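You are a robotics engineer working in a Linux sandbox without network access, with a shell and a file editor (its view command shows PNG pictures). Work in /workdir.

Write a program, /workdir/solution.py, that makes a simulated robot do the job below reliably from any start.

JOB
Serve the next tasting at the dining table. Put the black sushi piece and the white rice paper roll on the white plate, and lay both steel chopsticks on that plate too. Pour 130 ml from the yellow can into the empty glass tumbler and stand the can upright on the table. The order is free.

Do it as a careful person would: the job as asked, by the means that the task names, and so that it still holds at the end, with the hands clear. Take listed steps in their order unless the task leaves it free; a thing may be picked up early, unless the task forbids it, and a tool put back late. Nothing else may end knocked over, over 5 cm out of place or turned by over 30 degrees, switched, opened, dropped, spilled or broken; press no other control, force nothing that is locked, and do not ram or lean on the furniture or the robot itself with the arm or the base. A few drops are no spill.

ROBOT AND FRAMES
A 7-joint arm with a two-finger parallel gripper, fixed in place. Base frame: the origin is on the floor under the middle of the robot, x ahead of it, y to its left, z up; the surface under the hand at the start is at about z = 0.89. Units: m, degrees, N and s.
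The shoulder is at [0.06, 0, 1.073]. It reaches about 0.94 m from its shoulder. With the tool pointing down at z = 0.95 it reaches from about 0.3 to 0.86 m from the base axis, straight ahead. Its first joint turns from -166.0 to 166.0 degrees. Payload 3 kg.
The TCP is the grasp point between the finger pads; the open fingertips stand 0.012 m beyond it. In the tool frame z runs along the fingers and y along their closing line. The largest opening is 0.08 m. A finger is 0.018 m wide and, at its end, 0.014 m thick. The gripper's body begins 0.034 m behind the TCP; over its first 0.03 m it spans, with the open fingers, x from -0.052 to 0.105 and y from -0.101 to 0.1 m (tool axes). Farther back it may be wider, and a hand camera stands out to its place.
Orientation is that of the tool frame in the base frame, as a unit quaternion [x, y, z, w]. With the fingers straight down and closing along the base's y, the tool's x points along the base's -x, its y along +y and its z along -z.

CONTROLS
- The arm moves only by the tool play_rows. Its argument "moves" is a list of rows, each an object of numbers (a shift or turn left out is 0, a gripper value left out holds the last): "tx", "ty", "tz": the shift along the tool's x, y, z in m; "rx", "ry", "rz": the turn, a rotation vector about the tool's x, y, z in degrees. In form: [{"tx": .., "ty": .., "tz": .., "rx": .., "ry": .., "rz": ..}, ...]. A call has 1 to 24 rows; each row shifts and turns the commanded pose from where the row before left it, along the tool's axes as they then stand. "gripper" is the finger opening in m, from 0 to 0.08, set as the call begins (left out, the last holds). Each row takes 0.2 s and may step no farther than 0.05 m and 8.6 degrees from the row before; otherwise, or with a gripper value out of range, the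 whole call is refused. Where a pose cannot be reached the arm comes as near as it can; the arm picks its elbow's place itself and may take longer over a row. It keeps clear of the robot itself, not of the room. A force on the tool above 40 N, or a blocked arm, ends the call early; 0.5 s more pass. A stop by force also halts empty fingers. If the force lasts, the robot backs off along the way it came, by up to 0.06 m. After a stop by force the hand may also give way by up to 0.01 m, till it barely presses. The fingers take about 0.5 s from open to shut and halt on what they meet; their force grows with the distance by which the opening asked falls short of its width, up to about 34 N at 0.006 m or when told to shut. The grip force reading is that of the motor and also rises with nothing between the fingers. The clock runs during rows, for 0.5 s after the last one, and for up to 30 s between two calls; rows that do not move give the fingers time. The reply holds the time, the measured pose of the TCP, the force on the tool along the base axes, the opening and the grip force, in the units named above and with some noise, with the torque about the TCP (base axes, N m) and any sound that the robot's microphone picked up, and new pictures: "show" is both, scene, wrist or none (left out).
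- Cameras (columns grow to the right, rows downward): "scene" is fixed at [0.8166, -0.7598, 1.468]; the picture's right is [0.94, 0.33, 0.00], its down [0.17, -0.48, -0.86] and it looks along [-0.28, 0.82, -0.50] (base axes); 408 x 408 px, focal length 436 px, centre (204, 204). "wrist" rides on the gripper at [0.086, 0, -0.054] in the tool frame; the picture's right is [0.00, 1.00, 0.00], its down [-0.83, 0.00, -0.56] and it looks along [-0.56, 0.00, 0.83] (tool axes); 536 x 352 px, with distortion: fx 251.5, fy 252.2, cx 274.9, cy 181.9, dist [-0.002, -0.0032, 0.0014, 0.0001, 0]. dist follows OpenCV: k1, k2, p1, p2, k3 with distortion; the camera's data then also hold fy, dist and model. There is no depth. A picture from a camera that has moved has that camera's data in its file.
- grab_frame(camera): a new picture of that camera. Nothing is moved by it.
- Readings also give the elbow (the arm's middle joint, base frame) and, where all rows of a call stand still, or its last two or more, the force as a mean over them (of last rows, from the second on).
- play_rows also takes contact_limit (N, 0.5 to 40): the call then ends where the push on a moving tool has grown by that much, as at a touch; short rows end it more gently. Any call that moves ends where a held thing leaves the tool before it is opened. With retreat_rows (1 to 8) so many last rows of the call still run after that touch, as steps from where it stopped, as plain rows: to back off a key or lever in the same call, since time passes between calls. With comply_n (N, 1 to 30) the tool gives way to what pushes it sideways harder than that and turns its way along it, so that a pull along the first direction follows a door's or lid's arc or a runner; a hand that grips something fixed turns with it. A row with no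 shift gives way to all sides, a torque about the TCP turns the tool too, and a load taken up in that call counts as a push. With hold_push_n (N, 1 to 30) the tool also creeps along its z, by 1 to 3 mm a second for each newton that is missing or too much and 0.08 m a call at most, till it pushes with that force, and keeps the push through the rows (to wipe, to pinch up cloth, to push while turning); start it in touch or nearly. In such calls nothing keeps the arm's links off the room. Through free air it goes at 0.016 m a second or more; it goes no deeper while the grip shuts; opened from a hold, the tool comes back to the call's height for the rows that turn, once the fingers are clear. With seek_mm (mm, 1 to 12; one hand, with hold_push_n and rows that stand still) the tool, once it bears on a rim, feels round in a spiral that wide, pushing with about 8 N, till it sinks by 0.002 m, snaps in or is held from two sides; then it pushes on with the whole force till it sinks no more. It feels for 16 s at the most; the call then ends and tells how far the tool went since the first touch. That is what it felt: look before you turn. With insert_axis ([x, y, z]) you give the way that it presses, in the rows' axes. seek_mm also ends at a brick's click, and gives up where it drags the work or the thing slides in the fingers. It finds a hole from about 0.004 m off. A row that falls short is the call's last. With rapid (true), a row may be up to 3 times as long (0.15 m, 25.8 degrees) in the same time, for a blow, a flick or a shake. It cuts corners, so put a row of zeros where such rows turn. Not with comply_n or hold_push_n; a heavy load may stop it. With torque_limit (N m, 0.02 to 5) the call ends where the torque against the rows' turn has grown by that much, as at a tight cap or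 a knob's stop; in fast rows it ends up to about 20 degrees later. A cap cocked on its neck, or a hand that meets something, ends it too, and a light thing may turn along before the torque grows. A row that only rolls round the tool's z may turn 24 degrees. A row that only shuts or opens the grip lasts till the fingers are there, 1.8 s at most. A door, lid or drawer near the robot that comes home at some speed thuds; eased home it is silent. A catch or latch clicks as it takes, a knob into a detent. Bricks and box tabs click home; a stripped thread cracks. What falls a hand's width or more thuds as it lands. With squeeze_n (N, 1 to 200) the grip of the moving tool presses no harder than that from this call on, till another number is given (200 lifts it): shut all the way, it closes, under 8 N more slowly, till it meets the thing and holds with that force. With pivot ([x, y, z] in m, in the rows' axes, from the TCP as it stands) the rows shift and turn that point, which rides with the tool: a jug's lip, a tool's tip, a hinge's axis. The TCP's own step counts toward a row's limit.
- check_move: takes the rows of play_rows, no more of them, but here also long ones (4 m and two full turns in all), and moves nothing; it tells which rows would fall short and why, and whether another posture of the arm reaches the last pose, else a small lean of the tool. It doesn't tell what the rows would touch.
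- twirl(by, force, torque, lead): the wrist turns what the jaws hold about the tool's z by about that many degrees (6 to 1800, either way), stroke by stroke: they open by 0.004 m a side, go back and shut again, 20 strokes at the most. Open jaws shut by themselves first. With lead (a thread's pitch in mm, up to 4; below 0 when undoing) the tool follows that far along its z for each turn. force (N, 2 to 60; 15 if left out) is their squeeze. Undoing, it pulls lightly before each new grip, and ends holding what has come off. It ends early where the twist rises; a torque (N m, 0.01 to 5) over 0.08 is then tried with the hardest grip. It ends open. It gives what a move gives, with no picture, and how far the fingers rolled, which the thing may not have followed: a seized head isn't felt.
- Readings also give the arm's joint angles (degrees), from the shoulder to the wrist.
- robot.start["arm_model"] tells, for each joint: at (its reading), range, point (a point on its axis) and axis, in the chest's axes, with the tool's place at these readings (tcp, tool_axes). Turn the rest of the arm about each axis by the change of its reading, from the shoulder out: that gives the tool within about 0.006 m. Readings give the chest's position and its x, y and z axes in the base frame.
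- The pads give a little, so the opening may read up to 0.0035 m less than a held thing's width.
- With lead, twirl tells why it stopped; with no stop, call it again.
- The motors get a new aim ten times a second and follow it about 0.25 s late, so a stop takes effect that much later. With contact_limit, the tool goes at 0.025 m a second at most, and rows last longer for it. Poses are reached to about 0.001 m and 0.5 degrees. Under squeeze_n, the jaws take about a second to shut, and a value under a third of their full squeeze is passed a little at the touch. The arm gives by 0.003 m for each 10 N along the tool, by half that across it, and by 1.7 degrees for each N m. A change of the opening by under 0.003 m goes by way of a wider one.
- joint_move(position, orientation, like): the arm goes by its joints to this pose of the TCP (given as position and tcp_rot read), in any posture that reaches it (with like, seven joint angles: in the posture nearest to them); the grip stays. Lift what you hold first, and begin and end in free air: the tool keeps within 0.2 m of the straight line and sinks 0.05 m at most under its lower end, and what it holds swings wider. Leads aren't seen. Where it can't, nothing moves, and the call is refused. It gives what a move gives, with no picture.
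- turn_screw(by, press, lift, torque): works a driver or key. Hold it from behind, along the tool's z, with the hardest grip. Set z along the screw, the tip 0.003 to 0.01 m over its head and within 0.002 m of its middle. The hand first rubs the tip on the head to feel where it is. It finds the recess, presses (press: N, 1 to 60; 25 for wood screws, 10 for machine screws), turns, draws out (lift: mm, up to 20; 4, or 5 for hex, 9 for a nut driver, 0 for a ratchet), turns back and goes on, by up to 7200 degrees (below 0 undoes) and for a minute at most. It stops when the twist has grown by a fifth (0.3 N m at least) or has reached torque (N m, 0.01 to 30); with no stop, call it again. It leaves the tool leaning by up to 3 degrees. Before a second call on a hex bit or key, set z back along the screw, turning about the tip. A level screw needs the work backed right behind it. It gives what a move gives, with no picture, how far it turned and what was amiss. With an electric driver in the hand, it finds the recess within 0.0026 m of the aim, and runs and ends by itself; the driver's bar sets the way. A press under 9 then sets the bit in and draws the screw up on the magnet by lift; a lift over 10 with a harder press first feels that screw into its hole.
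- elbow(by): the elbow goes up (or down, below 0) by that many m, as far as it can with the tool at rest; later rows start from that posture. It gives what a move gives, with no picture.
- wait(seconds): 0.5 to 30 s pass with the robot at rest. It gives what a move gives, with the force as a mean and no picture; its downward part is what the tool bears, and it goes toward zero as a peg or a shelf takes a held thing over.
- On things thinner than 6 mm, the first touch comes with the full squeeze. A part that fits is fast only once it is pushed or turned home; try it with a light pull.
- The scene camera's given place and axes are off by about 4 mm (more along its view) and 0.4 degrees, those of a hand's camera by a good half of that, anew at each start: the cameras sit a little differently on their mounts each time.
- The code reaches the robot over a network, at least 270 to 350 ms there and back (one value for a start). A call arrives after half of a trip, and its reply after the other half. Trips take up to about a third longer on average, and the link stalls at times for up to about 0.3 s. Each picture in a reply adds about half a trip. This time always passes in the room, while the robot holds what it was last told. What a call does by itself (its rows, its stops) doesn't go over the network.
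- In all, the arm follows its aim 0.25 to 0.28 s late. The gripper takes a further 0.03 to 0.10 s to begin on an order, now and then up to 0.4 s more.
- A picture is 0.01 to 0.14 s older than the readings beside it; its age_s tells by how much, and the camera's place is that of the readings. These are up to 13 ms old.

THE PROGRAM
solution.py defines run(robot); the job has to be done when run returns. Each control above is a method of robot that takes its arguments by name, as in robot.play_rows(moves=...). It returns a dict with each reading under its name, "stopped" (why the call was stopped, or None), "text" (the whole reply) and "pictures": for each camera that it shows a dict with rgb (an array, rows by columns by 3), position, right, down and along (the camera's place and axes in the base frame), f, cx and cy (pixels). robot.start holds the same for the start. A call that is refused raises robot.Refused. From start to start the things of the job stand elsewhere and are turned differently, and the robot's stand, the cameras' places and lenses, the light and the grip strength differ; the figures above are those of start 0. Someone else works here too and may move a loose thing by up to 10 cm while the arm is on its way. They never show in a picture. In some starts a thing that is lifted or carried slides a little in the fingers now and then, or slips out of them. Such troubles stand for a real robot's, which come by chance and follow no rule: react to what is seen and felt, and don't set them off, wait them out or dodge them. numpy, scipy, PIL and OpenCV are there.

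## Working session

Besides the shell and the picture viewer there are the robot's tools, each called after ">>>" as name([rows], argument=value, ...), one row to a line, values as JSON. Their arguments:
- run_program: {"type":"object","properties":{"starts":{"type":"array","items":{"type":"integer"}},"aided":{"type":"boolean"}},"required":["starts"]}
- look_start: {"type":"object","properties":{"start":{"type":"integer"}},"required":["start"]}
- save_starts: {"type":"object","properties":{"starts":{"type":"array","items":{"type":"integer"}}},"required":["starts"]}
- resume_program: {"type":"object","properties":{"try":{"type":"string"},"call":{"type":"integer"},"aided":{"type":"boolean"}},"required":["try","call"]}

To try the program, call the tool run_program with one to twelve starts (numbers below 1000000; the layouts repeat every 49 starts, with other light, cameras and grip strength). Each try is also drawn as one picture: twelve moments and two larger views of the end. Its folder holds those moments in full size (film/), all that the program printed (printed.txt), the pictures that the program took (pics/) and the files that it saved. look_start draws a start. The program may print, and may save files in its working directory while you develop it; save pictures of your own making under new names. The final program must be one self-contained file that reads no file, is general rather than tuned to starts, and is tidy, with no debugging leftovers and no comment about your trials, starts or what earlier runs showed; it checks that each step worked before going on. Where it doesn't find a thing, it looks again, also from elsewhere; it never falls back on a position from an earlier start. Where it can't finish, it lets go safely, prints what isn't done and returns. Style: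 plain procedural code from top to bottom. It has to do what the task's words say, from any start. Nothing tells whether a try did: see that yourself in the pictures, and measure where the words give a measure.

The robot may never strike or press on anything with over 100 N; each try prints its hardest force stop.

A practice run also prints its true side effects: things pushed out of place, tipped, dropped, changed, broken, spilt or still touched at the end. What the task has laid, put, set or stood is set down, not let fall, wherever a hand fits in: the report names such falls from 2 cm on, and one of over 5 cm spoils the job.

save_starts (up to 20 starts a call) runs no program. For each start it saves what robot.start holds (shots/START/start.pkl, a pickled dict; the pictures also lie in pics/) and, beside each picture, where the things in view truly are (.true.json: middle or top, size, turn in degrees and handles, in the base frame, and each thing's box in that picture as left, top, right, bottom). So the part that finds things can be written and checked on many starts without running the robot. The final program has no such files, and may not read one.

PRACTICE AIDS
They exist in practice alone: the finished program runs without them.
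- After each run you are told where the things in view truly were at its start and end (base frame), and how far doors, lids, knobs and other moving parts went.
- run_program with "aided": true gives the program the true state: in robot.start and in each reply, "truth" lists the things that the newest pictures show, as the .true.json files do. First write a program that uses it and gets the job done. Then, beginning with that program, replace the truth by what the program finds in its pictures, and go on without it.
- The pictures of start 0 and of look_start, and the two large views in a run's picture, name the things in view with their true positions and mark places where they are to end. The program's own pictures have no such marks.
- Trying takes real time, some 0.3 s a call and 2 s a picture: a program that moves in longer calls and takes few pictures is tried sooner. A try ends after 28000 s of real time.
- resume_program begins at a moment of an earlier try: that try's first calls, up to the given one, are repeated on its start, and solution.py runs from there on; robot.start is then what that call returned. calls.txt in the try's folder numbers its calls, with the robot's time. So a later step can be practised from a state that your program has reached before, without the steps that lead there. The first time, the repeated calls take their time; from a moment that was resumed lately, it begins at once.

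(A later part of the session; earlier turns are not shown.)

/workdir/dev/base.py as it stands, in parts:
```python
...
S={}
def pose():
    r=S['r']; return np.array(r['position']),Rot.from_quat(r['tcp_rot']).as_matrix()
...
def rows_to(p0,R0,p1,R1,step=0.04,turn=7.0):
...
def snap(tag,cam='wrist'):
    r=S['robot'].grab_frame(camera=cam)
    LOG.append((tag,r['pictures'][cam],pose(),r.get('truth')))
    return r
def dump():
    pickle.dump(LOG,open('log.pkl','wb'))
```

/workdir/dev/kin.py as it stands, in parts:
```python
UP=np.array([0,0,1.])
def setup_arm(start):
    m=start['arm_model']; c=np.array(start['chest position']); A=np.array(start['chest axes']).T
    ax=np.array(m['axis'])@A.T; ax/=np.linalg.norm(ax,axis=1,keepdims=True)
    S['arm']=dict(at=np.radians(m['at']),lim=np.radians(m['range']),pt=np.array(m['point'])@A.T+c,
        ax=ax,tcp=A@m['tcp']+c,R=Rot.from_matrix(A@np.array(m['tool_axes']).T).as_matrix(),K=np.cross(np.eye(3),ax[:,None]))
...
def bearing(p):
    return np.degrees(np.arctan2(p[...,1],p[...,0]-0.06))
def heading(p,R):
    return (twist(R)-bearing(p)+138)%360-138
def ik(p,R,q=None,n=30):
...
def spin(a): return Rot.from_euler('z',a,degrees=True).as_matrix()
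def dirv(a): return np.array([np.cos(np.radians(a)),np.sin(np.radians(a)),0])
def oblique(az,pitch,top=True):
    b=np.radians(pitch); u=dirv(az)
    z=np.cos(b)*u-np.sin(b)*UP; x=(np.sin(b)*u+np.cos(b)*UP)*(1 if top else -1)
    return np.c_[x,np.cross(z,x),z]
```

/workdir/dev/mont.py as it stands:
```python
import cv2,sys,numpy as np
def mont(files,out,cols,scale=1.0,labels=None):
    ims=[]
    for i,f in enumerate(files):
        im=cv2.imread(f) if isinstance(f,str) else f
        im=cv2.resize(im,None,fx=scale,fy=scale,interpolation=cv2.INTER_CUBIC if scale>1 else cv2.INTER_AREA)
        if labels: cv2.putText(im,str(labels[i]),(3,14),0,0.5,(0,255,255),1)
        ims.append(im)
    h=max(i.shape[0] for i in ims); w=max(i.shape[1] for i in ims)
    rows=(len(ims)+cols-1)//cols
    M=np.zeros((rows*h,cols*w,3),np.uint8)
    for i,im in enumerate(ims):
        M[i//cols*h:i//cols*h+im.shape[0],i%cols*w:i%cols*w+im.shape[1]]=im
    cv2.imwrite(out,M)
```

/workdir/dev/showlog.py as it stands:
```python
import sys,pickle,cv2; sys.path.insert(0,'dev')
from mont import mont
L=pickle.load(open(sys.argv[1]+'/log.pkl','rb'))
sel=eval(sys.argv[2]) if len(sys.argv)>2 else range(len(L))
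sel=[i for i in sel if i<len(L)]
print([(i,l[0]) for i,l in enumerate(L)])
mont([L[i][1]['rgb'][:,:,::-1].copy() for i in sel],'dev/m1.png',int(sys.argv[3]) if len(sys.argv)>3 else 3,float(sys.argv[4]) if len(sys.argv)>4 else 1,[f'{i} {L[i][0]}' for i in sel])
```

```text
truly, at the start (base frame, m): steel chopstick middle [0.585, -0.099, 0.893], turned -113.0 degrees; side plate middle [0.427, 0.195, 0.9], turned -49.0 degrees; steel chopstick middle [0.806, -0.179, 0.893], turned 120.0 degrees; sushi piece middle [0.727, 0.185, 0.958]; rice paper roll middle [0.829, 0.31, 0.966]; sparkling water can middle [0.583, 0.622, 0.95], turned 94.0 degrees; tumbler middle [0.249, 0.256, 0.936], turned 31.0 degrees; pickled cabbage bit middle [0.582, 0.303, 0.95], turned -45.0 degrees; pickled cabbage bit middle [0.63, 0.247, 0.949], turned -45.0 degrees
truly, at the end (base frame, m): steel chopstick middle [0.585, -0.099, 0.893], turned -113.0 degrees; side plate middle [0.427, 0.195, 0.9], turned -49.0 degrees; steel chopstick middle [0.806, -0.179, 0.893], turned 120.0 degrees; sushi piece middle [0.727, 0.185, 0.958]; rice paper roll middle [0.829, 0.31, 0.966]; sparkling water can middle [0.583, 0.622, 0.95], turned 94.0 degrees; tumbler middle [0.249, 0.256, 0.936], turned 31.0 degrees; teaspoon middle [0.421, 0.463, 0.897], turned 51.0 degrees; pickled cabbage bit middle [0.582, 0.303, 0.95], turned -45.0 degrees
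truly, parts that move: ring pull turns from 0 (shut) to 80 (open) degrees: 16 at the start, 16 to 16 on the way, 16 at the end; dessert takeaway box left flap turns from 0 (shut) to 100 (open) degrees: 88 at the start, 88 to 88 on the way, 88 at the end; dessert takeaway box front flap turns from 0 (shut) to 100 (open) degrees: 100 at the start, 100 to 100 on the way, 100 at the end; dessert takeaway box right flap turns from 0 (shut) to 100 (open) degrees: 104 at the start, 104 to 104 on the way, 104 at the end; dessert takeaway box back flap turns from 0 (shut) to 100 (open) degrees: 86 at the start, 86 to 86 on the way, 86 at the end; lasagne takeaway box front flap turns from 0 (shut) to 100 (open) degrees: 84 at the start, 84 to 84 on the way, 84 at the end; lasagne takeaway box left flap turns from 0 (shut) to 100 (open) degrees: 90 at the start, 90 to 90 on the way, 90 at the end
7.5 [61.7, 5.6, 35.9, 81.5, -36.4, 104.1, -76.2]
10.4 [45.4, 4.9, 22.7, 81.4, -34.5, 103.2, -77.1]
13.3 [30.1, 4.3, 9.7, 81.8, -34.1, 103.0, -77.2]
16.1 [14.4, 4.5, -3.6, 81.8, -33.0, 102.7, -77.8]
18.9 [-1.2, 5.0, -17.0, 81.4, -32.0, 102.0, -78.9]
21.9 [-16.9, 4.6, -30.3, 82.5, -31.0, 100.9, -79.5]
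steel chopstick 26.9 [3.9, 31.0, -11.1, 80.5, -30.0, 59.3, -98.0]
steel chopstick 29.9 [10.8, -10.1, -8.8, 133.4, -43.7, 54.0, -81.7]
sushi piece 33.5 [22.3, 16.5, 3.3, 100.6, -39.6, 57.3, -89.4]
rice paper roll 35.7 [29.5, 46.3, 3.0, 51.7, -35.7, 72.5, -102.2]
SHORT (np.float64(0.005427720373899676), np.float64(0.44739588756384285)) [36.7, -18.7, 9.1, 135.2, -30.4, 76.3, -62.6]
side plate 39.4 [36.7, -18.7, 9.1, 135.2, -30.4, 76.3, -62.6]
sparkling water can 43.5 [49.2, 41.8, 17.1, 60.3, -45.9, 72.4, -97.1]
tumbler 47.7 [55.9, -38.0, 19.6, 149.6, -20.8, 77.8, -66.5]

start 9: the program ran to its end; ended at 49 s after 27 calls; force stops 0; side effects: none; picture: runs/005_start9/film.png
truly, at the start (base frame, m): steel chopstick middle [0.632, -0.149, 0.893], turned -111.0 degrees; side plate middle [0.462, 0.148, 0.9], turned -41.0 degrees; steel chopstick middle [0.922, -0.196, 0.893], turned -57.0 degrees; sushi piece middle [0.763, 0.149, 0.958]; rice paper roll middle [0.865, 0.274, 0.966]; sparkling water can middle [0.427, 0.58, 0.95], turned 102.0 degrees; tumbler middle [0.165, 0.269, 0.936], turned 160.0 degrees; ring pull middle [0.425, 0.589, 1.012], turned to 16.0 degrees (shut 0.0, open 80.0)
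truly, at the end (base frame, m): steel chopstick middle [0.632, -0.149, 0.893], turned -111.0 degrees; side plate middle [0.462, 0.148, 0.9], turned -41.0 degrees; sushi piece middle [0.763, 0.149, 0.958]; rice paper roll middle [0.865, 0.274, 0.966]; sparkling water can middle [0.427, 0.58, 0.95], turned 102.0 degrees; tumbler middle [0.165, 0.269, 0.936], turned 160.0 degrees; teaspoon middle [0.456, 0.428, 0.897], turned 51.0 degrees
truly, parts that move: ring pull turns from 0 (shut) to 80 (open) degrees: 16 at the start, 16 to 16 on the way, 16 at the end; dessert takeaway box front flap turns from 0 (shut) to 100 (open) degrees: 100 at the start, 100 to 100 on the way, 100 at the end; dessert takeaway box left flap turns from 0 (shut) to 100 (open) degrees: 88 at the start, 88 to 88 on the way, 88 at the end; dessert takeaway box back flap turns from 0 (shut) to 100 (open) degrees: 86 at the start, 86 to 86 on the way, 86 at the end; dessert takeaway box right flap turns from 0 (shut) to 100 (open) degrees: 104 at the start, 104 to 104 on the way, 104 at the end; lasagne takeaway box front flap turns from 0 (shut) to 100 (open) degrees: 84 at the start, 84 to 84 on the way, 84 at the end; lasagne takeaway box left flap turns from 0 (shut) to 100 (open) degrees: 90 at the start, 90 to 90 on the way, 90 at the end
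7.4 [77.6, 4.6, 18.7, 81.9, -34.7, 103.1, -77.0]
10.1 [60.7, 5.0, 6.9, 80.9, -33.6, 103.2, -77.4]
13.6 [44.0, 4.9, -5.5, 81.4, -32.7, 102.3, -78.4]
16.2 [27.2, 4.6, -17.5, 81.6, -31.8, 102.4, -78.8]
19.7 [10.6, 5.5, -29.7, 81.4, -31.1, 101.3, -79.6]
22.5 [-5.8, 5.3, -42.1, 82.8, -29.7, 100.7, -79.4]
SHORT (np.float64(0.004251638736598789), np.float64(0.1358839735741553)) [20.2, 12.6, -22.6, 104.3, -29.5, 74.4, -67.0]
steel chopstick 26.6 [20.2, 12.6, -22.6, 104.3, -29.5, 74.4, -67.0]
steel chopstick 29.9 [-4.6, 45.7, -7.1, 59.9, -18.1, 47.2, -136.5]
sushi piece 34.2 [18.5, 11.9, -3.1, 111.4, -34.2, 32.0, -120.9]
rice paper roll 37.3 [21.1, 35.7, 2.5, 72.8, -27.8, 45.8, -131.1]
side plate 40.9 [32.9, -30.8, 3.8, 148.8, -37.0, 58.4, -85.1]
SHORT (np.float64(0.0047667046426357745), np.float64(0.36549555501006203)) [48.2, 15.7, 21.6, 99.8, -43.9, 61.5, -88.4]
sparkling water can 44.8 [48.2, 15.7, 21.6, 99.8, -43.9, 61.5, -88.4]
tumbler 48.2 [60.1, -31.4, 25.4, 141.5, -12.1, 90.5, -47.1]

start 10: the program ran to its end; ended at 48 s after 27 calls; force stops 0; side effects: none; picture: runs/005_start10/film.png
truly, at the start (base frame, m): steel chopstick middle [0.589, -0.148, 0.893], turned 133.0 degrees; side plate middle [0.393, 0.229, 0.9], turned 41.0 degrees; steel chopstick middle [0.736, -0.068, 0.893], turned -100.0 degrees; sushi piece middle [0.692, 0.22, 0.958]; rice paper roll middle [0.794, 0.345, 0.966]; sparkling water can middle [0.513, 0.776, 0.95], turned -53.0 degrees; tumbler middle [0.128, 0.53, 0.936], turned 100.0 degrees; pickled cabbage bit middle [0.547, 0.338, 0.95], turned -45.0 degrees; pickled cabbage bit middle [0.595, 0.282, 0.949], turned -45.0 degrees; courgette lasagne middle [0.632, 0.493, 0.963]; nut cheese crumb middle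 [0.659, 0.407, 0.951], turned -45.0 degrees; teaspoon middle [0.385, 0.499, 0.897], turned 51.0 degrees; brown paper liner middle [0.653, 0.489, 0.945]; steel fork middle [0.602, 0.563, 0.955], turned 34.0 degrees; nut cheese crumb middle [0.711, 0.428, 0.949], turned -45.0 degrees; bamboo serving board middle [0.703, 0.372, 0.917], turned -40.0 degrees
truly, at the end (base frame, m): steel chopstick middle [0.589, -0.148, 0.893], turned 133.0 degrees; side plate middle [0.393, 0.229, 0.9], turned 41.0 degrees; sushi piece middle [0.692, 0.22, 0.958]; rice paper roll middle [0.794, 0.345, 0.966]; sparkling water can middle [0.513, 0.776, 0.95], turned -53.0 degrees; tumbler middle [0.128, 0.53, 0.936], turned 100.0 degrees; teaspoon middle [0.385, 0.499, 0.897], turned 51.0 degrees
truly, parts that move: dessert takeaway box front flap turns from 0 (shut) to 100 (open) degrees: 100 at the start, 100 to 100 on the way, 100 at the end; dessert takeaway box left flap turns from 0 (shut) to 100 (open) degrees: 88 at the start, 88 to 88 on the way, 88 at the end; dessert takeaway box right flap turns from 0 (shut) to 100 (open) degrees: 104 at the start, 104 to 104 on the way, 104 at the end; dessert takeaway box back flap turns from 0 (shut) to 100 (open) degrees: 86 at the start, 86 to 86 on the way, 86 at the end; lasagne takeaway box front flap turns from 0 (shut) to 100 (open) degrees: 84 at the start, 84 to 84 on the way, 84 at the end; lasagne takeaway box left flap turns from 0 (shut) to 100 (open) degrees: 90 at the start, 90 to 90 on the way, 90 at the end; ring pull turns from 0 (shut) to 80 (open) degrees: 16 at the start, 16 to 16 on the way, 16 at the end
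7.3 [67.0, 5.3, 30.4, 81.4, -35.9, 103.8, -76.3]
10.7 [50.4, 4.6, 17.5, 82.0, -34.4, 103.1, -76.9]
SHORT (np.float64(0.004526742825190746), np.float64(0.4369818958605317)) [34.8, 5.0, 4.8, 81.1, -33.4, 102.8, -77.8]
13.3 [34.8, 5.0, 4.8, 81.1, -33.4, 102.8, -77.8]
SHORT (np.float64(0.004668826898549476), np.float64(0.28909206919025215)) [18.3, 4.5, -8.3, 81.5, -32.6, 102.2, -78.7]
16.7 [18.3, 4.5, -8.3, 81.5, -32.6, 102.2, -78.7]
20.1 [2.7, 5.0, -21.0, 81.8, -31.9, 102.0, -78.5]
SHORT (np.float64(0.004524405081706645), np.float64(0.6203425311536276)) [-13.4, 4.6, -34.3, 83.1, -30.2, 100.7, -79.3]
22.8 [-13.4, 4.6, -34.3, 83.1, -30.2, 100.7, -79.3]
steel chopstick 26.9 [9.2, 5.0, -10.2, 113.6, -33.6, 74.2, -62.6]
steel chopstick 29.2 [11.5, 28.6, -6.5, 80.2, -30.6, 80.7, -71.1]
sushi piece 32.1 [28.1, 25.4, 4.5, 84.9, -35.9, 80.3, -67.3]
rice paper roll 34.6 [28.7, 40.6, 9.3, 61.9, -40.8, 70.1, -98.2]
side plate 38.2 [38.4, -21.5, 14.2, 137.2, -27.8, 76.0, -63.6]
sparkling water can 42.9 [41.4, 48.5, 31.2, 59.4, -30.5, 44.3, -167.9]
tumbler 47.0 [54.0, -25.5, 33.4, 145.9, -11.8, 27.8, -134.7]

start 11: the program ran to its end; ended at 46 s after 27 calls; force stops 0; side effects: none; picture: runs/005_start11/film.png
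truly, at the start (base frame, m): steel chopstick middle [0.766, -0.091, 0.893], turned 33.0 degrees; side plate middle [0.477, 0.095, 0.9], turned 74.0 degrees; steel chopstick middle [0.624, 0.001, 0.893], turned -141.0 degrees; sushi piece middle [0.763, 0.22, 0.958]; rice paper roll middle [0.865, 0.345, 0.966]; sparkling water can middle [0.586, 0.637, 0.95], turned -162.0 degrees; tumbler middle [0.255, 0.242, 0.936], turned 180.0 degrees; teaspoon middle [0.456, 0.499, 0.897], turned 51.0 degrees
truly, at the end (base frame, m): steel chopstick middle [0.766, -0.091, 0.893], turned 33.0 degrees; side plate middle [0.477, 0.095, 0.9], turned 74.0 degrees; steel chopstick middle [0.624, 0.001, 0.893], turned -141.0 degrees; sushi piece middle [0.763, 0.22, 0.958]; rice paper roll middle [0.865, 0.345, 0.966]; sparkling water can middle [0.586, 0.637, 0.95], turned -162.0 degrees; tumbler middle [0.255, 0.242, 0.936], turned 180.0 degrees; teaspoon middle [0.456, 0.499, 0.897], turned 51.0 degrees
truly, parts that move: ring pull turns from 0 (shut) to 80 (open) degrees: 16 at the start, 16 to 16 on the way, 16 at the end; dessert takeaway box front flap turns from 0 (shut) to 100 (open) degrees: 100 at the start, 100 to 100 on the way, 100 at the end; dessert takeaway box back flap turns from 0 (shut) to 100 (open) degrees: 86 at the start, 86 to 86 on the way, 86 at the end; lasagne takeaway box front flap turns from 0 (shut) to 100 (open) degrees: 84 at the start, 84 to 84 on the way, 84 at the end; lasagne takeaway box left flap turns from 0 (shut) to 100 (open) degrees: 90 at the start, 90 to 90 on the way, 90 at the end; dessert takeaway box left flap turns from 0 (shut) to 100 (open) degrees: 88 at the start, 88 to 88 on the way, 88 at the end
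7.5 [76.3, 4.7, 20.0, 81.7, -34.8, 103.1, -77.0]
10.3 [59.5, 4.6, 8.0, 81.7, -33.8, 103.0, -77.4]
13.2 [43.1, 4.7, -4.3, 81.4, -33.0, 102.4, -78.4]
16.0 [26.3, 4.8, -16.5, 81.5, -31.6, 102.3, -78.8]
18.8 [9.9, 4.7, -28.8, 82.0, -31.3, 101.6, -79.4]
21.6 [-6.6, 5.6, -41.4, 82.3, -29.5, 100.7, -79.6]
SHORT (np.float64(0.004027917645910415), np.float64(0.31524671837315443)) [19.1, 36.3, -21.4, 71.4, -21.4, 80.5, -77.0]
steel chopstick 26.8 [19.1, 36.3, -21.4, 71.4, -21.4, 80.5, -77.0]
steel chopstick 29.2 [31.3, 7.8, -17.8, 110.2, -32.4, 73.7, -64.2]
side plate 31.6 [39.5, -16.4, -7.1, 132.4, -34.1, 79.2, -58.6]
sushi piece 34.5 [35.4, 43.2, -10.9, 57.4, -26.1, 86.9, -77.1]
rice paper roll 37.9 [24.7, 42.0, 4.3, 62.7, -28.0, 49.2, -132.9]
sparkling water can 41.4 [44.3, 31.8, 13.7, 79.5, -36.7, 45.6, -125.2]
tumbler 45.5 [57.6, -39.0, 16.7, 150.6, -22.0, 79.4, -65.2]

start 13: the program ran to its end; ended at 44 s after 26 calls; force stops 0; side effects: none; picture: runs/005_start13/film.png
truly, at the start (base frame, m): steel chopstick middle [0.36, -0.597, 0.893], turned -156.0 degrees; side plate middle [0.338, -0.183, 0.9], turned -42.0 degrees; steel chopstick middle [0.39, -0.793, 0.893], turned -57.0 degrees; sushi piece middle [0.595, -0.434, 0.958]; rice paper roll middle [0.755, -0.418, 0.966]; sparkling water can middle [0.623, 0.081, 0.95], turned 13.0 degrees; tumbler middle [0.353, 0.156, 0.936], turned -176.0 degrees; pickled cabbage bit middle [0.57, -0.321, 0.949], turned -90.0 degrees; pickled cabbage bit middle [0.576, -0.248, 0.95], turned -90.0 degrees
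truly, at the end (base frame, m): steel chopstick middle [0.36, -0.597, 0.893], turned -156.0 degrees; side plate middle [0.338, -0.183, 0.9], turned -42.0 degrees; steel chopstick middle [0.39, -0.793, 0.893], turned -57.0 degrees; sushi piece middle [0.595, -0.434, 0.958]; rice paper roll middle [0.755, -0.418, 0.966]; sparkling water can middle [0.623, 0.081, 0.95], turned 13.0 degrees; tumbler middle [0.353, 0.156, 0.936], turned -176.0 degrees; dessert takeaway box front flap middle [0.567, -0.719, 0.982], turned to 100.0 degrees (shut 0.0, open 100.0); dessert takeaway box right flap middle [0.654, -0.797, 0.979], turned to 104.0 degrees (shut 0.0, open 100.0); dessert takeaway box left flap middle [0.626, -0.625, 0.98], turned to 88.0 degrees (shut 0.0, open 100.0); dessert takeaway box middle [0.639, -0.707, 0.922], turned -81.0 degrees; dessert takeaway box back flap middle [0.705, -0.697, 0.982], turned to 86.0 degrees (shut 0.0, open 100.0); tongs middle [0.655, -0.885, 0.905], turned 2.0 degrees; lasagne takeaway box front flap middle [0.746, -0.711, 0.982], turned to 84.0 degrees (shut 0.0, open 100.0); napkin middle [0.611, -1.055, 0.892]; lasagne takeaway box left flap middle [0.784, -0.611, 0.98], turned to 90.0 degrees (shut 0.0, open 100.0)
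truly, parts that move: ring pull turns from 0 (shut) to 80 (open) degrees: 16 at the start, 16 to 16 on the way, 16 at the end; lasagne takeaway box left flap turns from 0 (shut) to 100 (open) degrees: 90 at the start, 90 to 90 on the way, 90 at the end; dessert takeaway box left flap turns from 0 (shut) to 100 (open) degrees: 88 at the start, 88 to 88 on the way, 88 at the end; lasagne takeaway box back flap turns from 0 (shut) to 100 (open) degrees: 62 at the start, 62 to 62 on the way, 62 at the end; dessert takeaway box back flap turns from 0 (shut) to 100 (open) degrees: 86 at the start, 86 to 86 on the way, 86 at the end; dessert takeaway box front flap turns from 0 (shut) to 100 (open) degrees: 100 at the start, 100 to 100 on the way, 100 at the end; dessert takeaway box right flap turns from 0 (shut) to 100 (open) degrees: 104 at the start, 104 to 104 on the way, 104 at the end; lasagne takeaway box front flap turns from 0 (shut) to 100 (open) degrees: 84 at the start, 84 to 84 on the way, 84 at the end
2.5 [-22.4, 5.4, -24.4, 81.2, -31.1, 102.1, -79.3]
5.1 [-7.2, 4.4, -10.4, 82.2, -32.5, 101.9, -78.2]
8.7 [7.4, 4.3, 3.6, 82.0, -33.4, 102.5, -77.8]
11.4 [22.6, 4.8, 17.8, 81.7, -34.9, 103.3, -76.8]
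14.9 [37.4, 5.0, 31.5, 81.5, -35.4, 103.5, -76.9]
17.8 [53.4, 6.4, 45.5, 81.4, -37.6, 104.6, -75.0]
tumbler 22.8 [33.0, -34.5, 16.9, 147.1, -23.3, 78.6, -64.8]
sparkling water can 25.9 [16.0, 7.6, 6.8, 107.3, -34.6, 77.8, -64.0]
rice paper roll 30.4 [-17.0, 40.1, -8.0, 62.6, -28.6, 66.9, -102.7]
side plate 34.4 [-5.8, -32.5, -2.8, 146.2, -31.8, 83.7, -55.8]
sushi piece 37.6 [-17.4, 30.6, -12.9, 77.9, -27.3, 80.0, -73.1]
steel chopstick 40.6 [-33.1, 27.1, -22.7, 85.3, -24.0, 76.6, -73.6]
steel chopstick 43.6 [-56.4, 38.4, -10.1, 72.6, -18.3, 42.2, -134.8]
```

```bash
cd /workdir; grep SHORT runs/*/printed.txt | head -30; cat runs/*start9/printed.txt
```

```text
runs/005_start1/printed.txt:SHORT (np.float64(0.004943371741068386), np.float64(0.1334831671706331)) [36.6, 5.2, 32.4, 81.2, -36.0, 104.0, -77.0]
runs/005_start1/printed.txt:SHORT (np.float64(0.006538397620343448), np.float64(0.410580739274082)) [53.2, 7.5, 46.4, 81.0, -38.5, 104.9, -74.4]
runs/005_start10/printed.txt:SHORT (np.float64(0.004526742825190746), np.float64(0.4369818958605317)) [34.8, 5.0, 4.8, 81.1, -33.4, 102.8, -77.8]
runs/005_start10/printed.txt:SHORT (np.float64(0.004668826898549476), np.float64(0.28909206919025215)) [18.3, 4.5, -8.3, 81.5, -32.6, 102.2, -78.7]
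runs/005_start10/printed.txt:SHORT (np.float64(0.004524405081706645), np.float64(0.6203425311536276)) [-13.4, 4.6, -34.3, 83.1, -30.2, 100.7, -79.3]
runs/005_start11/printed.txt:SHORT (np.float64(0.004027917645910415), np.float64(0.31524671837315443)) [19.1, 36.3, -21.4, 71.4, -21.4, 80.5, -77.0]
runs/005_start3/printed.txt:SHORT (np.float64(0.004691409904129749), np.float64(0.43137310925083555)) [42.9, -20.1, -1.6, 140.5, -33.9, 74.9, -57.1]
runs/005_start3/printed.txt:SHORT (np.float64(0.004387670718527377), np.float64(0.4582184585706842)) [45.8, 41.9, 5.3, 58.5, -37.2, 70.8, -100.2]
runs/005_start3/printed.txt:SHORT (np.float64(0.004178603233091856), np.float64(0.5712756712922997)) [63.5, -31.1, 16.5, 145.2, -25.0, 76.9, -64.1]
runs/005_start5/printed.txt:SHORT (np.float64(0.004882557895706918), np.float64(0.4483320146862097)) [11.5, -8.9, 10.7, 129.5, -32.6, 72.0, -60.9]
runs/005_start6/printed.txt:SHORT (np.float64(0.004114994936474289), np.float64(0.2807448312022897)) [8.5, 4.3, 2.8, 81.6, -33.5, 103.1, -77.6]
runs/005_start8/printed.txt:SHORT (np.float64(0.005427720373899676), np.float64(0.44739588756384285)) [36.7, -18.7, 9.1, 135.2, -30.4, 76.3, -62.6]
runs/005_start9/printed.txt:SHORT (np.float64(0.004251638736598789), np.float64(0.1358839735741553)) [20.2, 12.6, -22.6, 104.3, -29.5, 74.4, -67.0]
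runs/005_start9/printed.txt:SHORT (np.float64(0.0047667046426357745), np.float64(0.36549555501006203)) [48.2, 15.7, 21.6, 99.8, -43.9, 61.5, -88.4]
7.4 [77.6, 4.6, 18.7, 81.9, -34.7, 103.1, -77.0]
10.1 [60.7, 5.0, 6.9, 80.9, -33.6, 103.2, -77.4]
13.6 [44.0, 4.9, -5.5, 81.4, -32.7, 102.3, -78.4]
16.2 [27.2, 4.6, -17.5, 81.6, -31.8, 102.4, -78.8]
19.7 [10.6, 5.5, -29.7, 81.4, -31.1, 101.3, -79.6]
22.5 [-5.8, 5.3, -42.1, 82.8, -29.7, 100.7, -79.4]
SHORT (np.float64(0.004251638736598789), np.float64(0.1358839735741553)) [20.2, 12.6, -22.6, 104.3, -29.5, 74.4, -67.0]
steel chopstick 26.6 [20.2, 12.6, -22.6, 104.3, -29.5, 74.4, -67.0]
steel chopstick 29.9 [-4.6, 45.7, -7.1, 59.9, -18.1, 47.2, -136.5]
sushi piece 34.2 [18.5, 11.9, -3.1, 111.4, -34.2, 32.0, -120.9]
rice paper roll 37.3 [21.1, 35.7, 2.5, 72.8, -27.8, 45.8, -131.1]
side plate 40.9 [32.9, -30.8, 3.8, 148.8, -37.0, 58.4, -85.1]
SHORT (np.float64(0.0047667046426357745), np.float64(0.36549555501006203)) [48.2, 15.7, 21.6, 99.8, -43.9, 61.5, -88.4]
sparkling water can 44.8 [48.2, 15.7, 21.6, 99.8, -43.9, 61.5, -88.4]
tumbler 48.2 [60.1, -31.4, 25.4, 141.5, -12.1, 90.5, -47.1]
```

```bash
cd /workdir; python3 dev/showlog.py runs/005_start9 "range(12)"
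```

```text
[(0, 'survey'), (1, 'survey'), (2, 'survey'), (3, 'survey'), (4, 'survey'), (5, 'survey'), (6, 'steel chopstick'), (7, 'steel chopstick'), (8, 'sushi piece'), (9, 'rice paper roll'), (10, 'side plate'), (11, 'sparkling water can'), (12, 'tumbler')]
```

View /workdir/dev/m1.png

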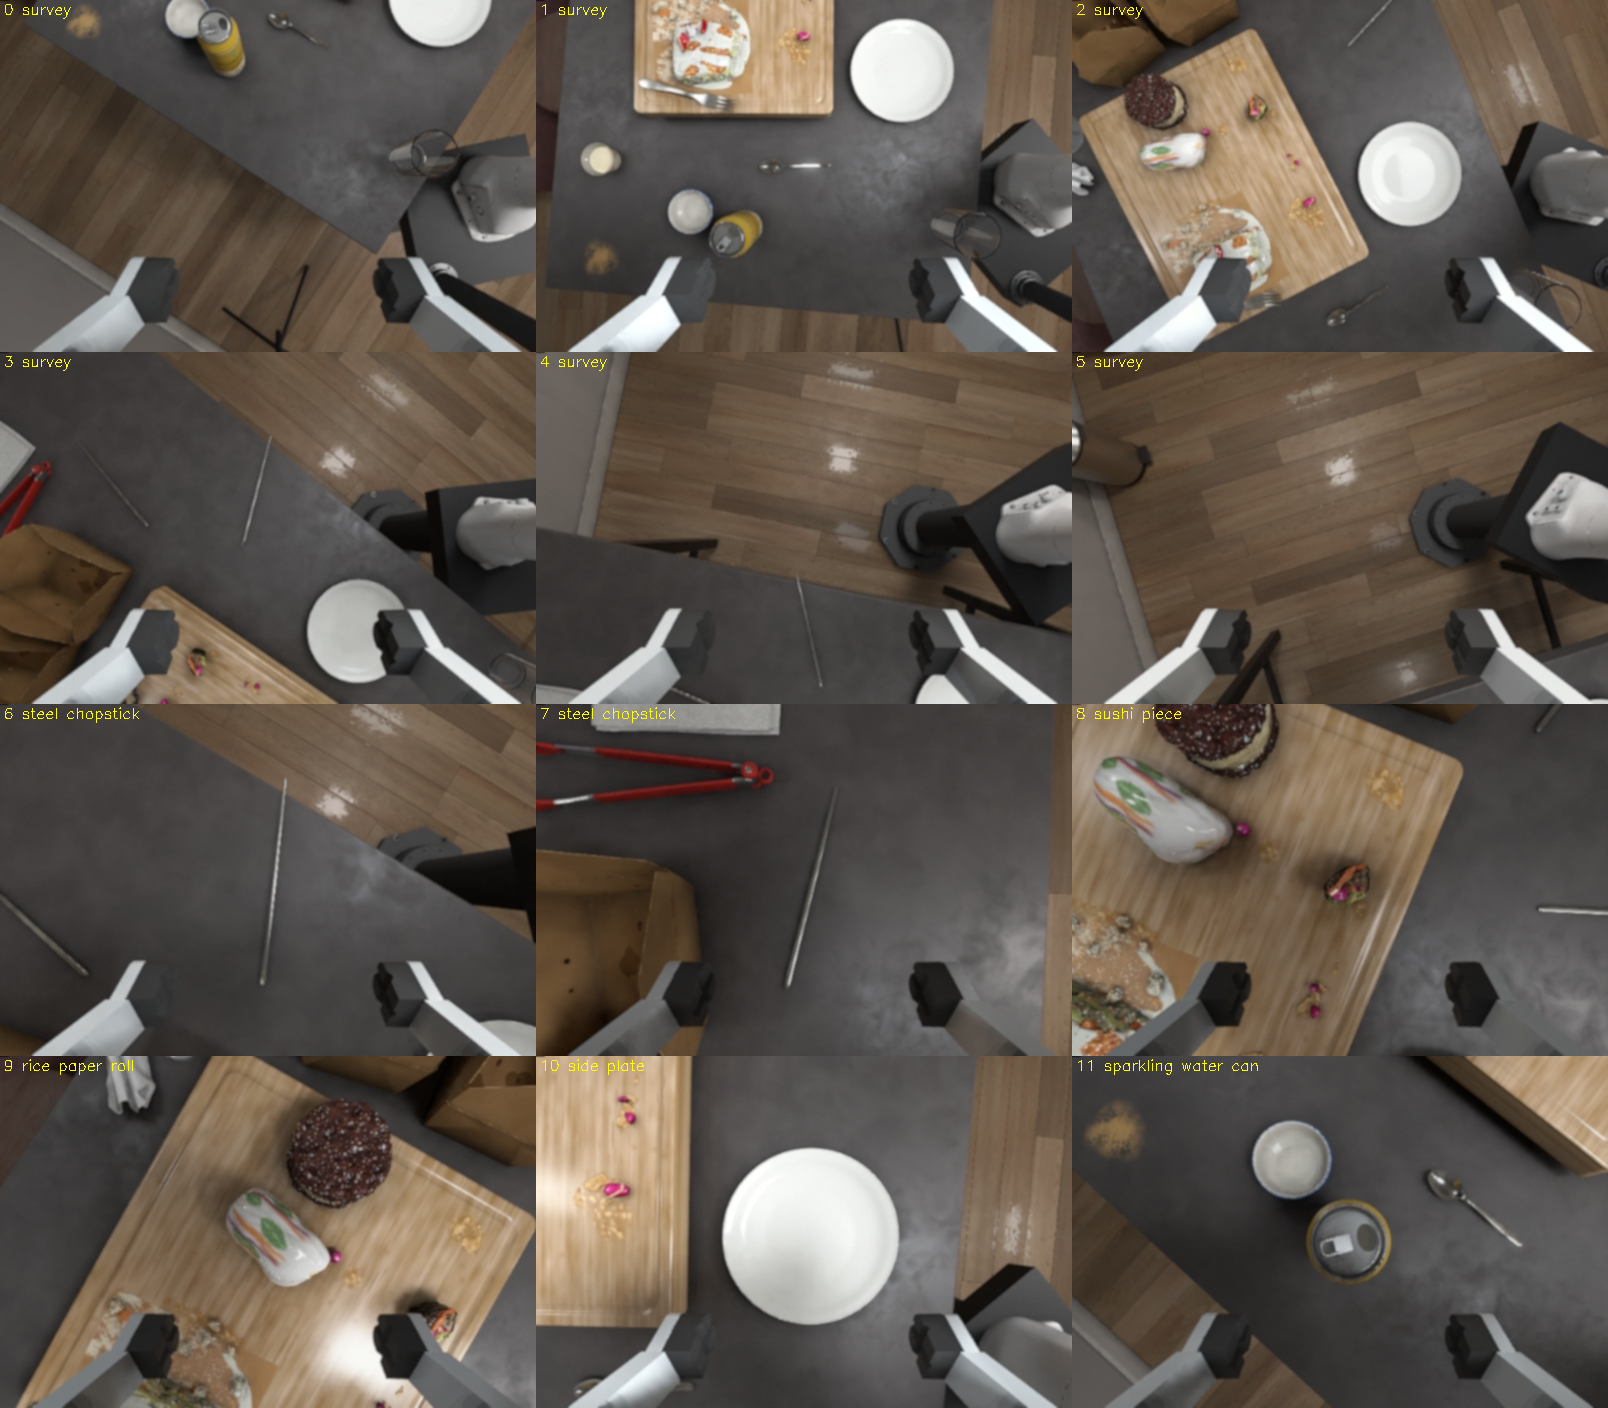

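```bash
cd /workdir; cat > dev/mot.py <<'E'
CAM=np.array([0.086,0,-0.054])
def say(*a):
    print(*a,file=open('log.txt','a'))
def call(name,**k):
    r=getattr(S['robot'],name)(**k)
    if 'position' in r: S['r']=r
    if r.get('stopped'): say('STOP',name,r['stopped'])
    if 'sound' in r['text']: say('SOUND',r['text'])
    return r
def play(poses,step=0.045,turn=8.0,**k):
    p0,R0=S['aim']; rows=[]
    for p,R in poses:
        rows+=rows_to(p0,R0,p,R,step,turn); p0,R0=p,R
    for i in range(0,len(rows),24):
        r=call('play_rows',moves=rows[i:i+24],**k)
        if r['stopped']: break
    S['aim']=pose() if r['stopped'] else (p0,R0)
    p1,R1=pose(); e=np.linalg.norm(p1-p0),np.degrees(Rot.from_matrix(R1.T@R0).magnitude())
    if not r['stopped'] and (e[0]>0.003 or e[1]>1): say('SHORT',p1-p0,e[1],r['joint angles'])
    return r
def arc(p0,R0,p1,R1,step=0.04,turn=7.0):
    b0,b1=bearing(p0),bearing(p1); r0,r1=np.hypot(p0[0]-.06,p0[1]),np.hypot(p1[0]-.06,p1[1])
    d=heading(p1,R1)+b1-heading(p0,R0)-b0
    rv=Rot.from_matrix(R0.T@spin(-d)@R1).as_rotvec()
    L=np.linalg.norm([np.radians(b1-b0)*max(r0,r1),r1-r0,p1[2]-p0[2]])
    n=2+int(np.ceil(max(L/step,(abs(d)+np.degrees(np.linalg.norm(rv)))/turn)))
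    v=np.minimum(np.minimum(np.arange(1,n+1),np.arange(n,0,-1)),3.); 
    return [(np.array([.06,0,p0[2]+s*(p1[2]-p0[2])])+(r0+s*(r1-r0))*dirv(b0+s*(b1-b0)),spin(s*d)@R0@Rot.from_rotvec(s*rv).as_matrix()) for s in np.cumsum(v)/v.sum()]
def go(p,R,step=0.04,turn=7.0,**k):
    return play(arc(*S['aim'],p,R,step,turn),**k)
def overhead(c,h):
    R=oblique(bearing(c)+h-180,56)
    return c-R@CAM,R
def view_pose(c):
    H=np.arange(-60,181,30); C=[overhead(c,h) for h in H]
    q,m=ik(np.array([a for a,b in C]),np.array([b for a,b in C]))
    return C[np.argmax(np.minimum(m,25)-0.02*abs(H-heading(*pose())))]
E
cat dev/base.py dev/kin.py dev/mot.py > solution.py; cat >> solution.py <<'E'
def near(r,name,c):
    L=[t for t in r['truth'] if t['name']==name]
    return min(L,key=lambda t:np.linalg.norm(np.array(t['centre'][:2])-c[:2])) if L else None
def brief(t): return t and {k:v for k,v in t.items() if k in('centre','yaw','tilt','top_z')}
def axis(t):
    if 'yaw' in t: return t['yaw']
    P=np.array(t['corners'])[:,:2]; P-=P.mean(0); v=np.linalg.svd(P)[2][0]; return np.degrees(np.arctan2(v[1],v[0]))
def rd(r): return r['t'],r['position'],r['gripper_width'],r['finger_force'],r.get('mean force',r['ft_force'])
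def run(robot):
    S['robot']=robot; S['r']=robot.start; setup_arm(robot.start); S['aim']=pose()
    T=robot.start['truth']
    plate=np.array([t for t in T if t['name']=='side plate'][0]['centre'])
    jobs=[t for t in T if 'chop' in t['name']]+[t for t in T if 'sushi' in t['name']]+[t for t in T if 'roll' in t['name']]
    slots=[(0,0.055),(0,0.03)]
    for t in jobs:
        name=t['name']; c=np.array(t['centre'])
        go(*view_pose(np.r_[c[:2],1.2])); t=near(snap(name),name,c); say('==',name,c,brief(t)); c=np.array(t['centre']); a=axis(t)
        stick='chop' in name
        z,w,sq=(0.903,0.03,200) if stick else (0.962,0.05,4) if 'sushi' in name else (0.97,0.062,6)
        g=np.r_[c[:2],z]
        C=[(oblique(a+f,90-l),l) for l in (0,8,16,24,32) for f in (0,180)]
        q,m=ik(np.tile(g,(len(C),1)),np.array([x[0] for x in C]))
        i=np.argmax(np.minimum(m,12)-0.2*np.array([x[1] for x in C])-0.01*abs(heading(g,np.array([x[0] for x in C]))-90)); R,l=C[i]; say('lean',l,m[i],np.degrees(q[i]))
        if not stick: g[2]+=0.0002*l
        go(g+0.1*UP-0.03*R[:,2],R,gripper=w); go(g-0.05*R[:,2],R); t2=near(snap('pre'),name,c); say('pre',brief(t2))
        if stick:
            go(g+0.012*UP,R); r=play([(g-0.004*UP,R)],contact_limit=3); say('touch',rd(r)); play([(pose()[0]+0.001*UP,R)])
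        else: r=go(g,R)
        snap('at')
        r=call('play_rows',moves=[{}],gripper=0.0,squeeze_n=sq); say('shut',rd(r)); g=pose()[0]
        r=go(g+0.03*UP,R,0.015); say('lift',rd(r),brief(near(snap('lift'),name,c)))
        al,pe=slots.pop(0) if stick else (0.048,-0.02) if 'sushi' in name else (-0.018,-0.022)
        b=bearing(plate); R2=oblique(b-90,90-l)
        p=plate+al*dirv(b+90)+pe*dirv(b); p[2]=g[2]+(0.02 if stick else 0.899-0.945)
        go(np.r_[g[:2],1.03],R); r=go(np.r_[p[:2],1.03],R2); say('over',rd(r),brief(near(snap('over'),name,p)),brief(near(r,'side plate',p)))
        go(p+0.012*UP,R2); r=play([(p-0.004*UP,R2)],contact_limit=1.5); say('down',p,rd(r))
        r=call('play_rows',moves=[{}],gripper=min(0.08,r['gripper_width']+0.011),squeeze_n=200); say('open',rd(r))
        go(np.r_[p[:2],1.03],R2); say('end',brief(near(snap('end'),name,p)))
    go(*view_pose(np.r_[plate[:2],1.15]),gripper=0.08); snap('plate')
    dump()
E
```

```text
(no output)
```

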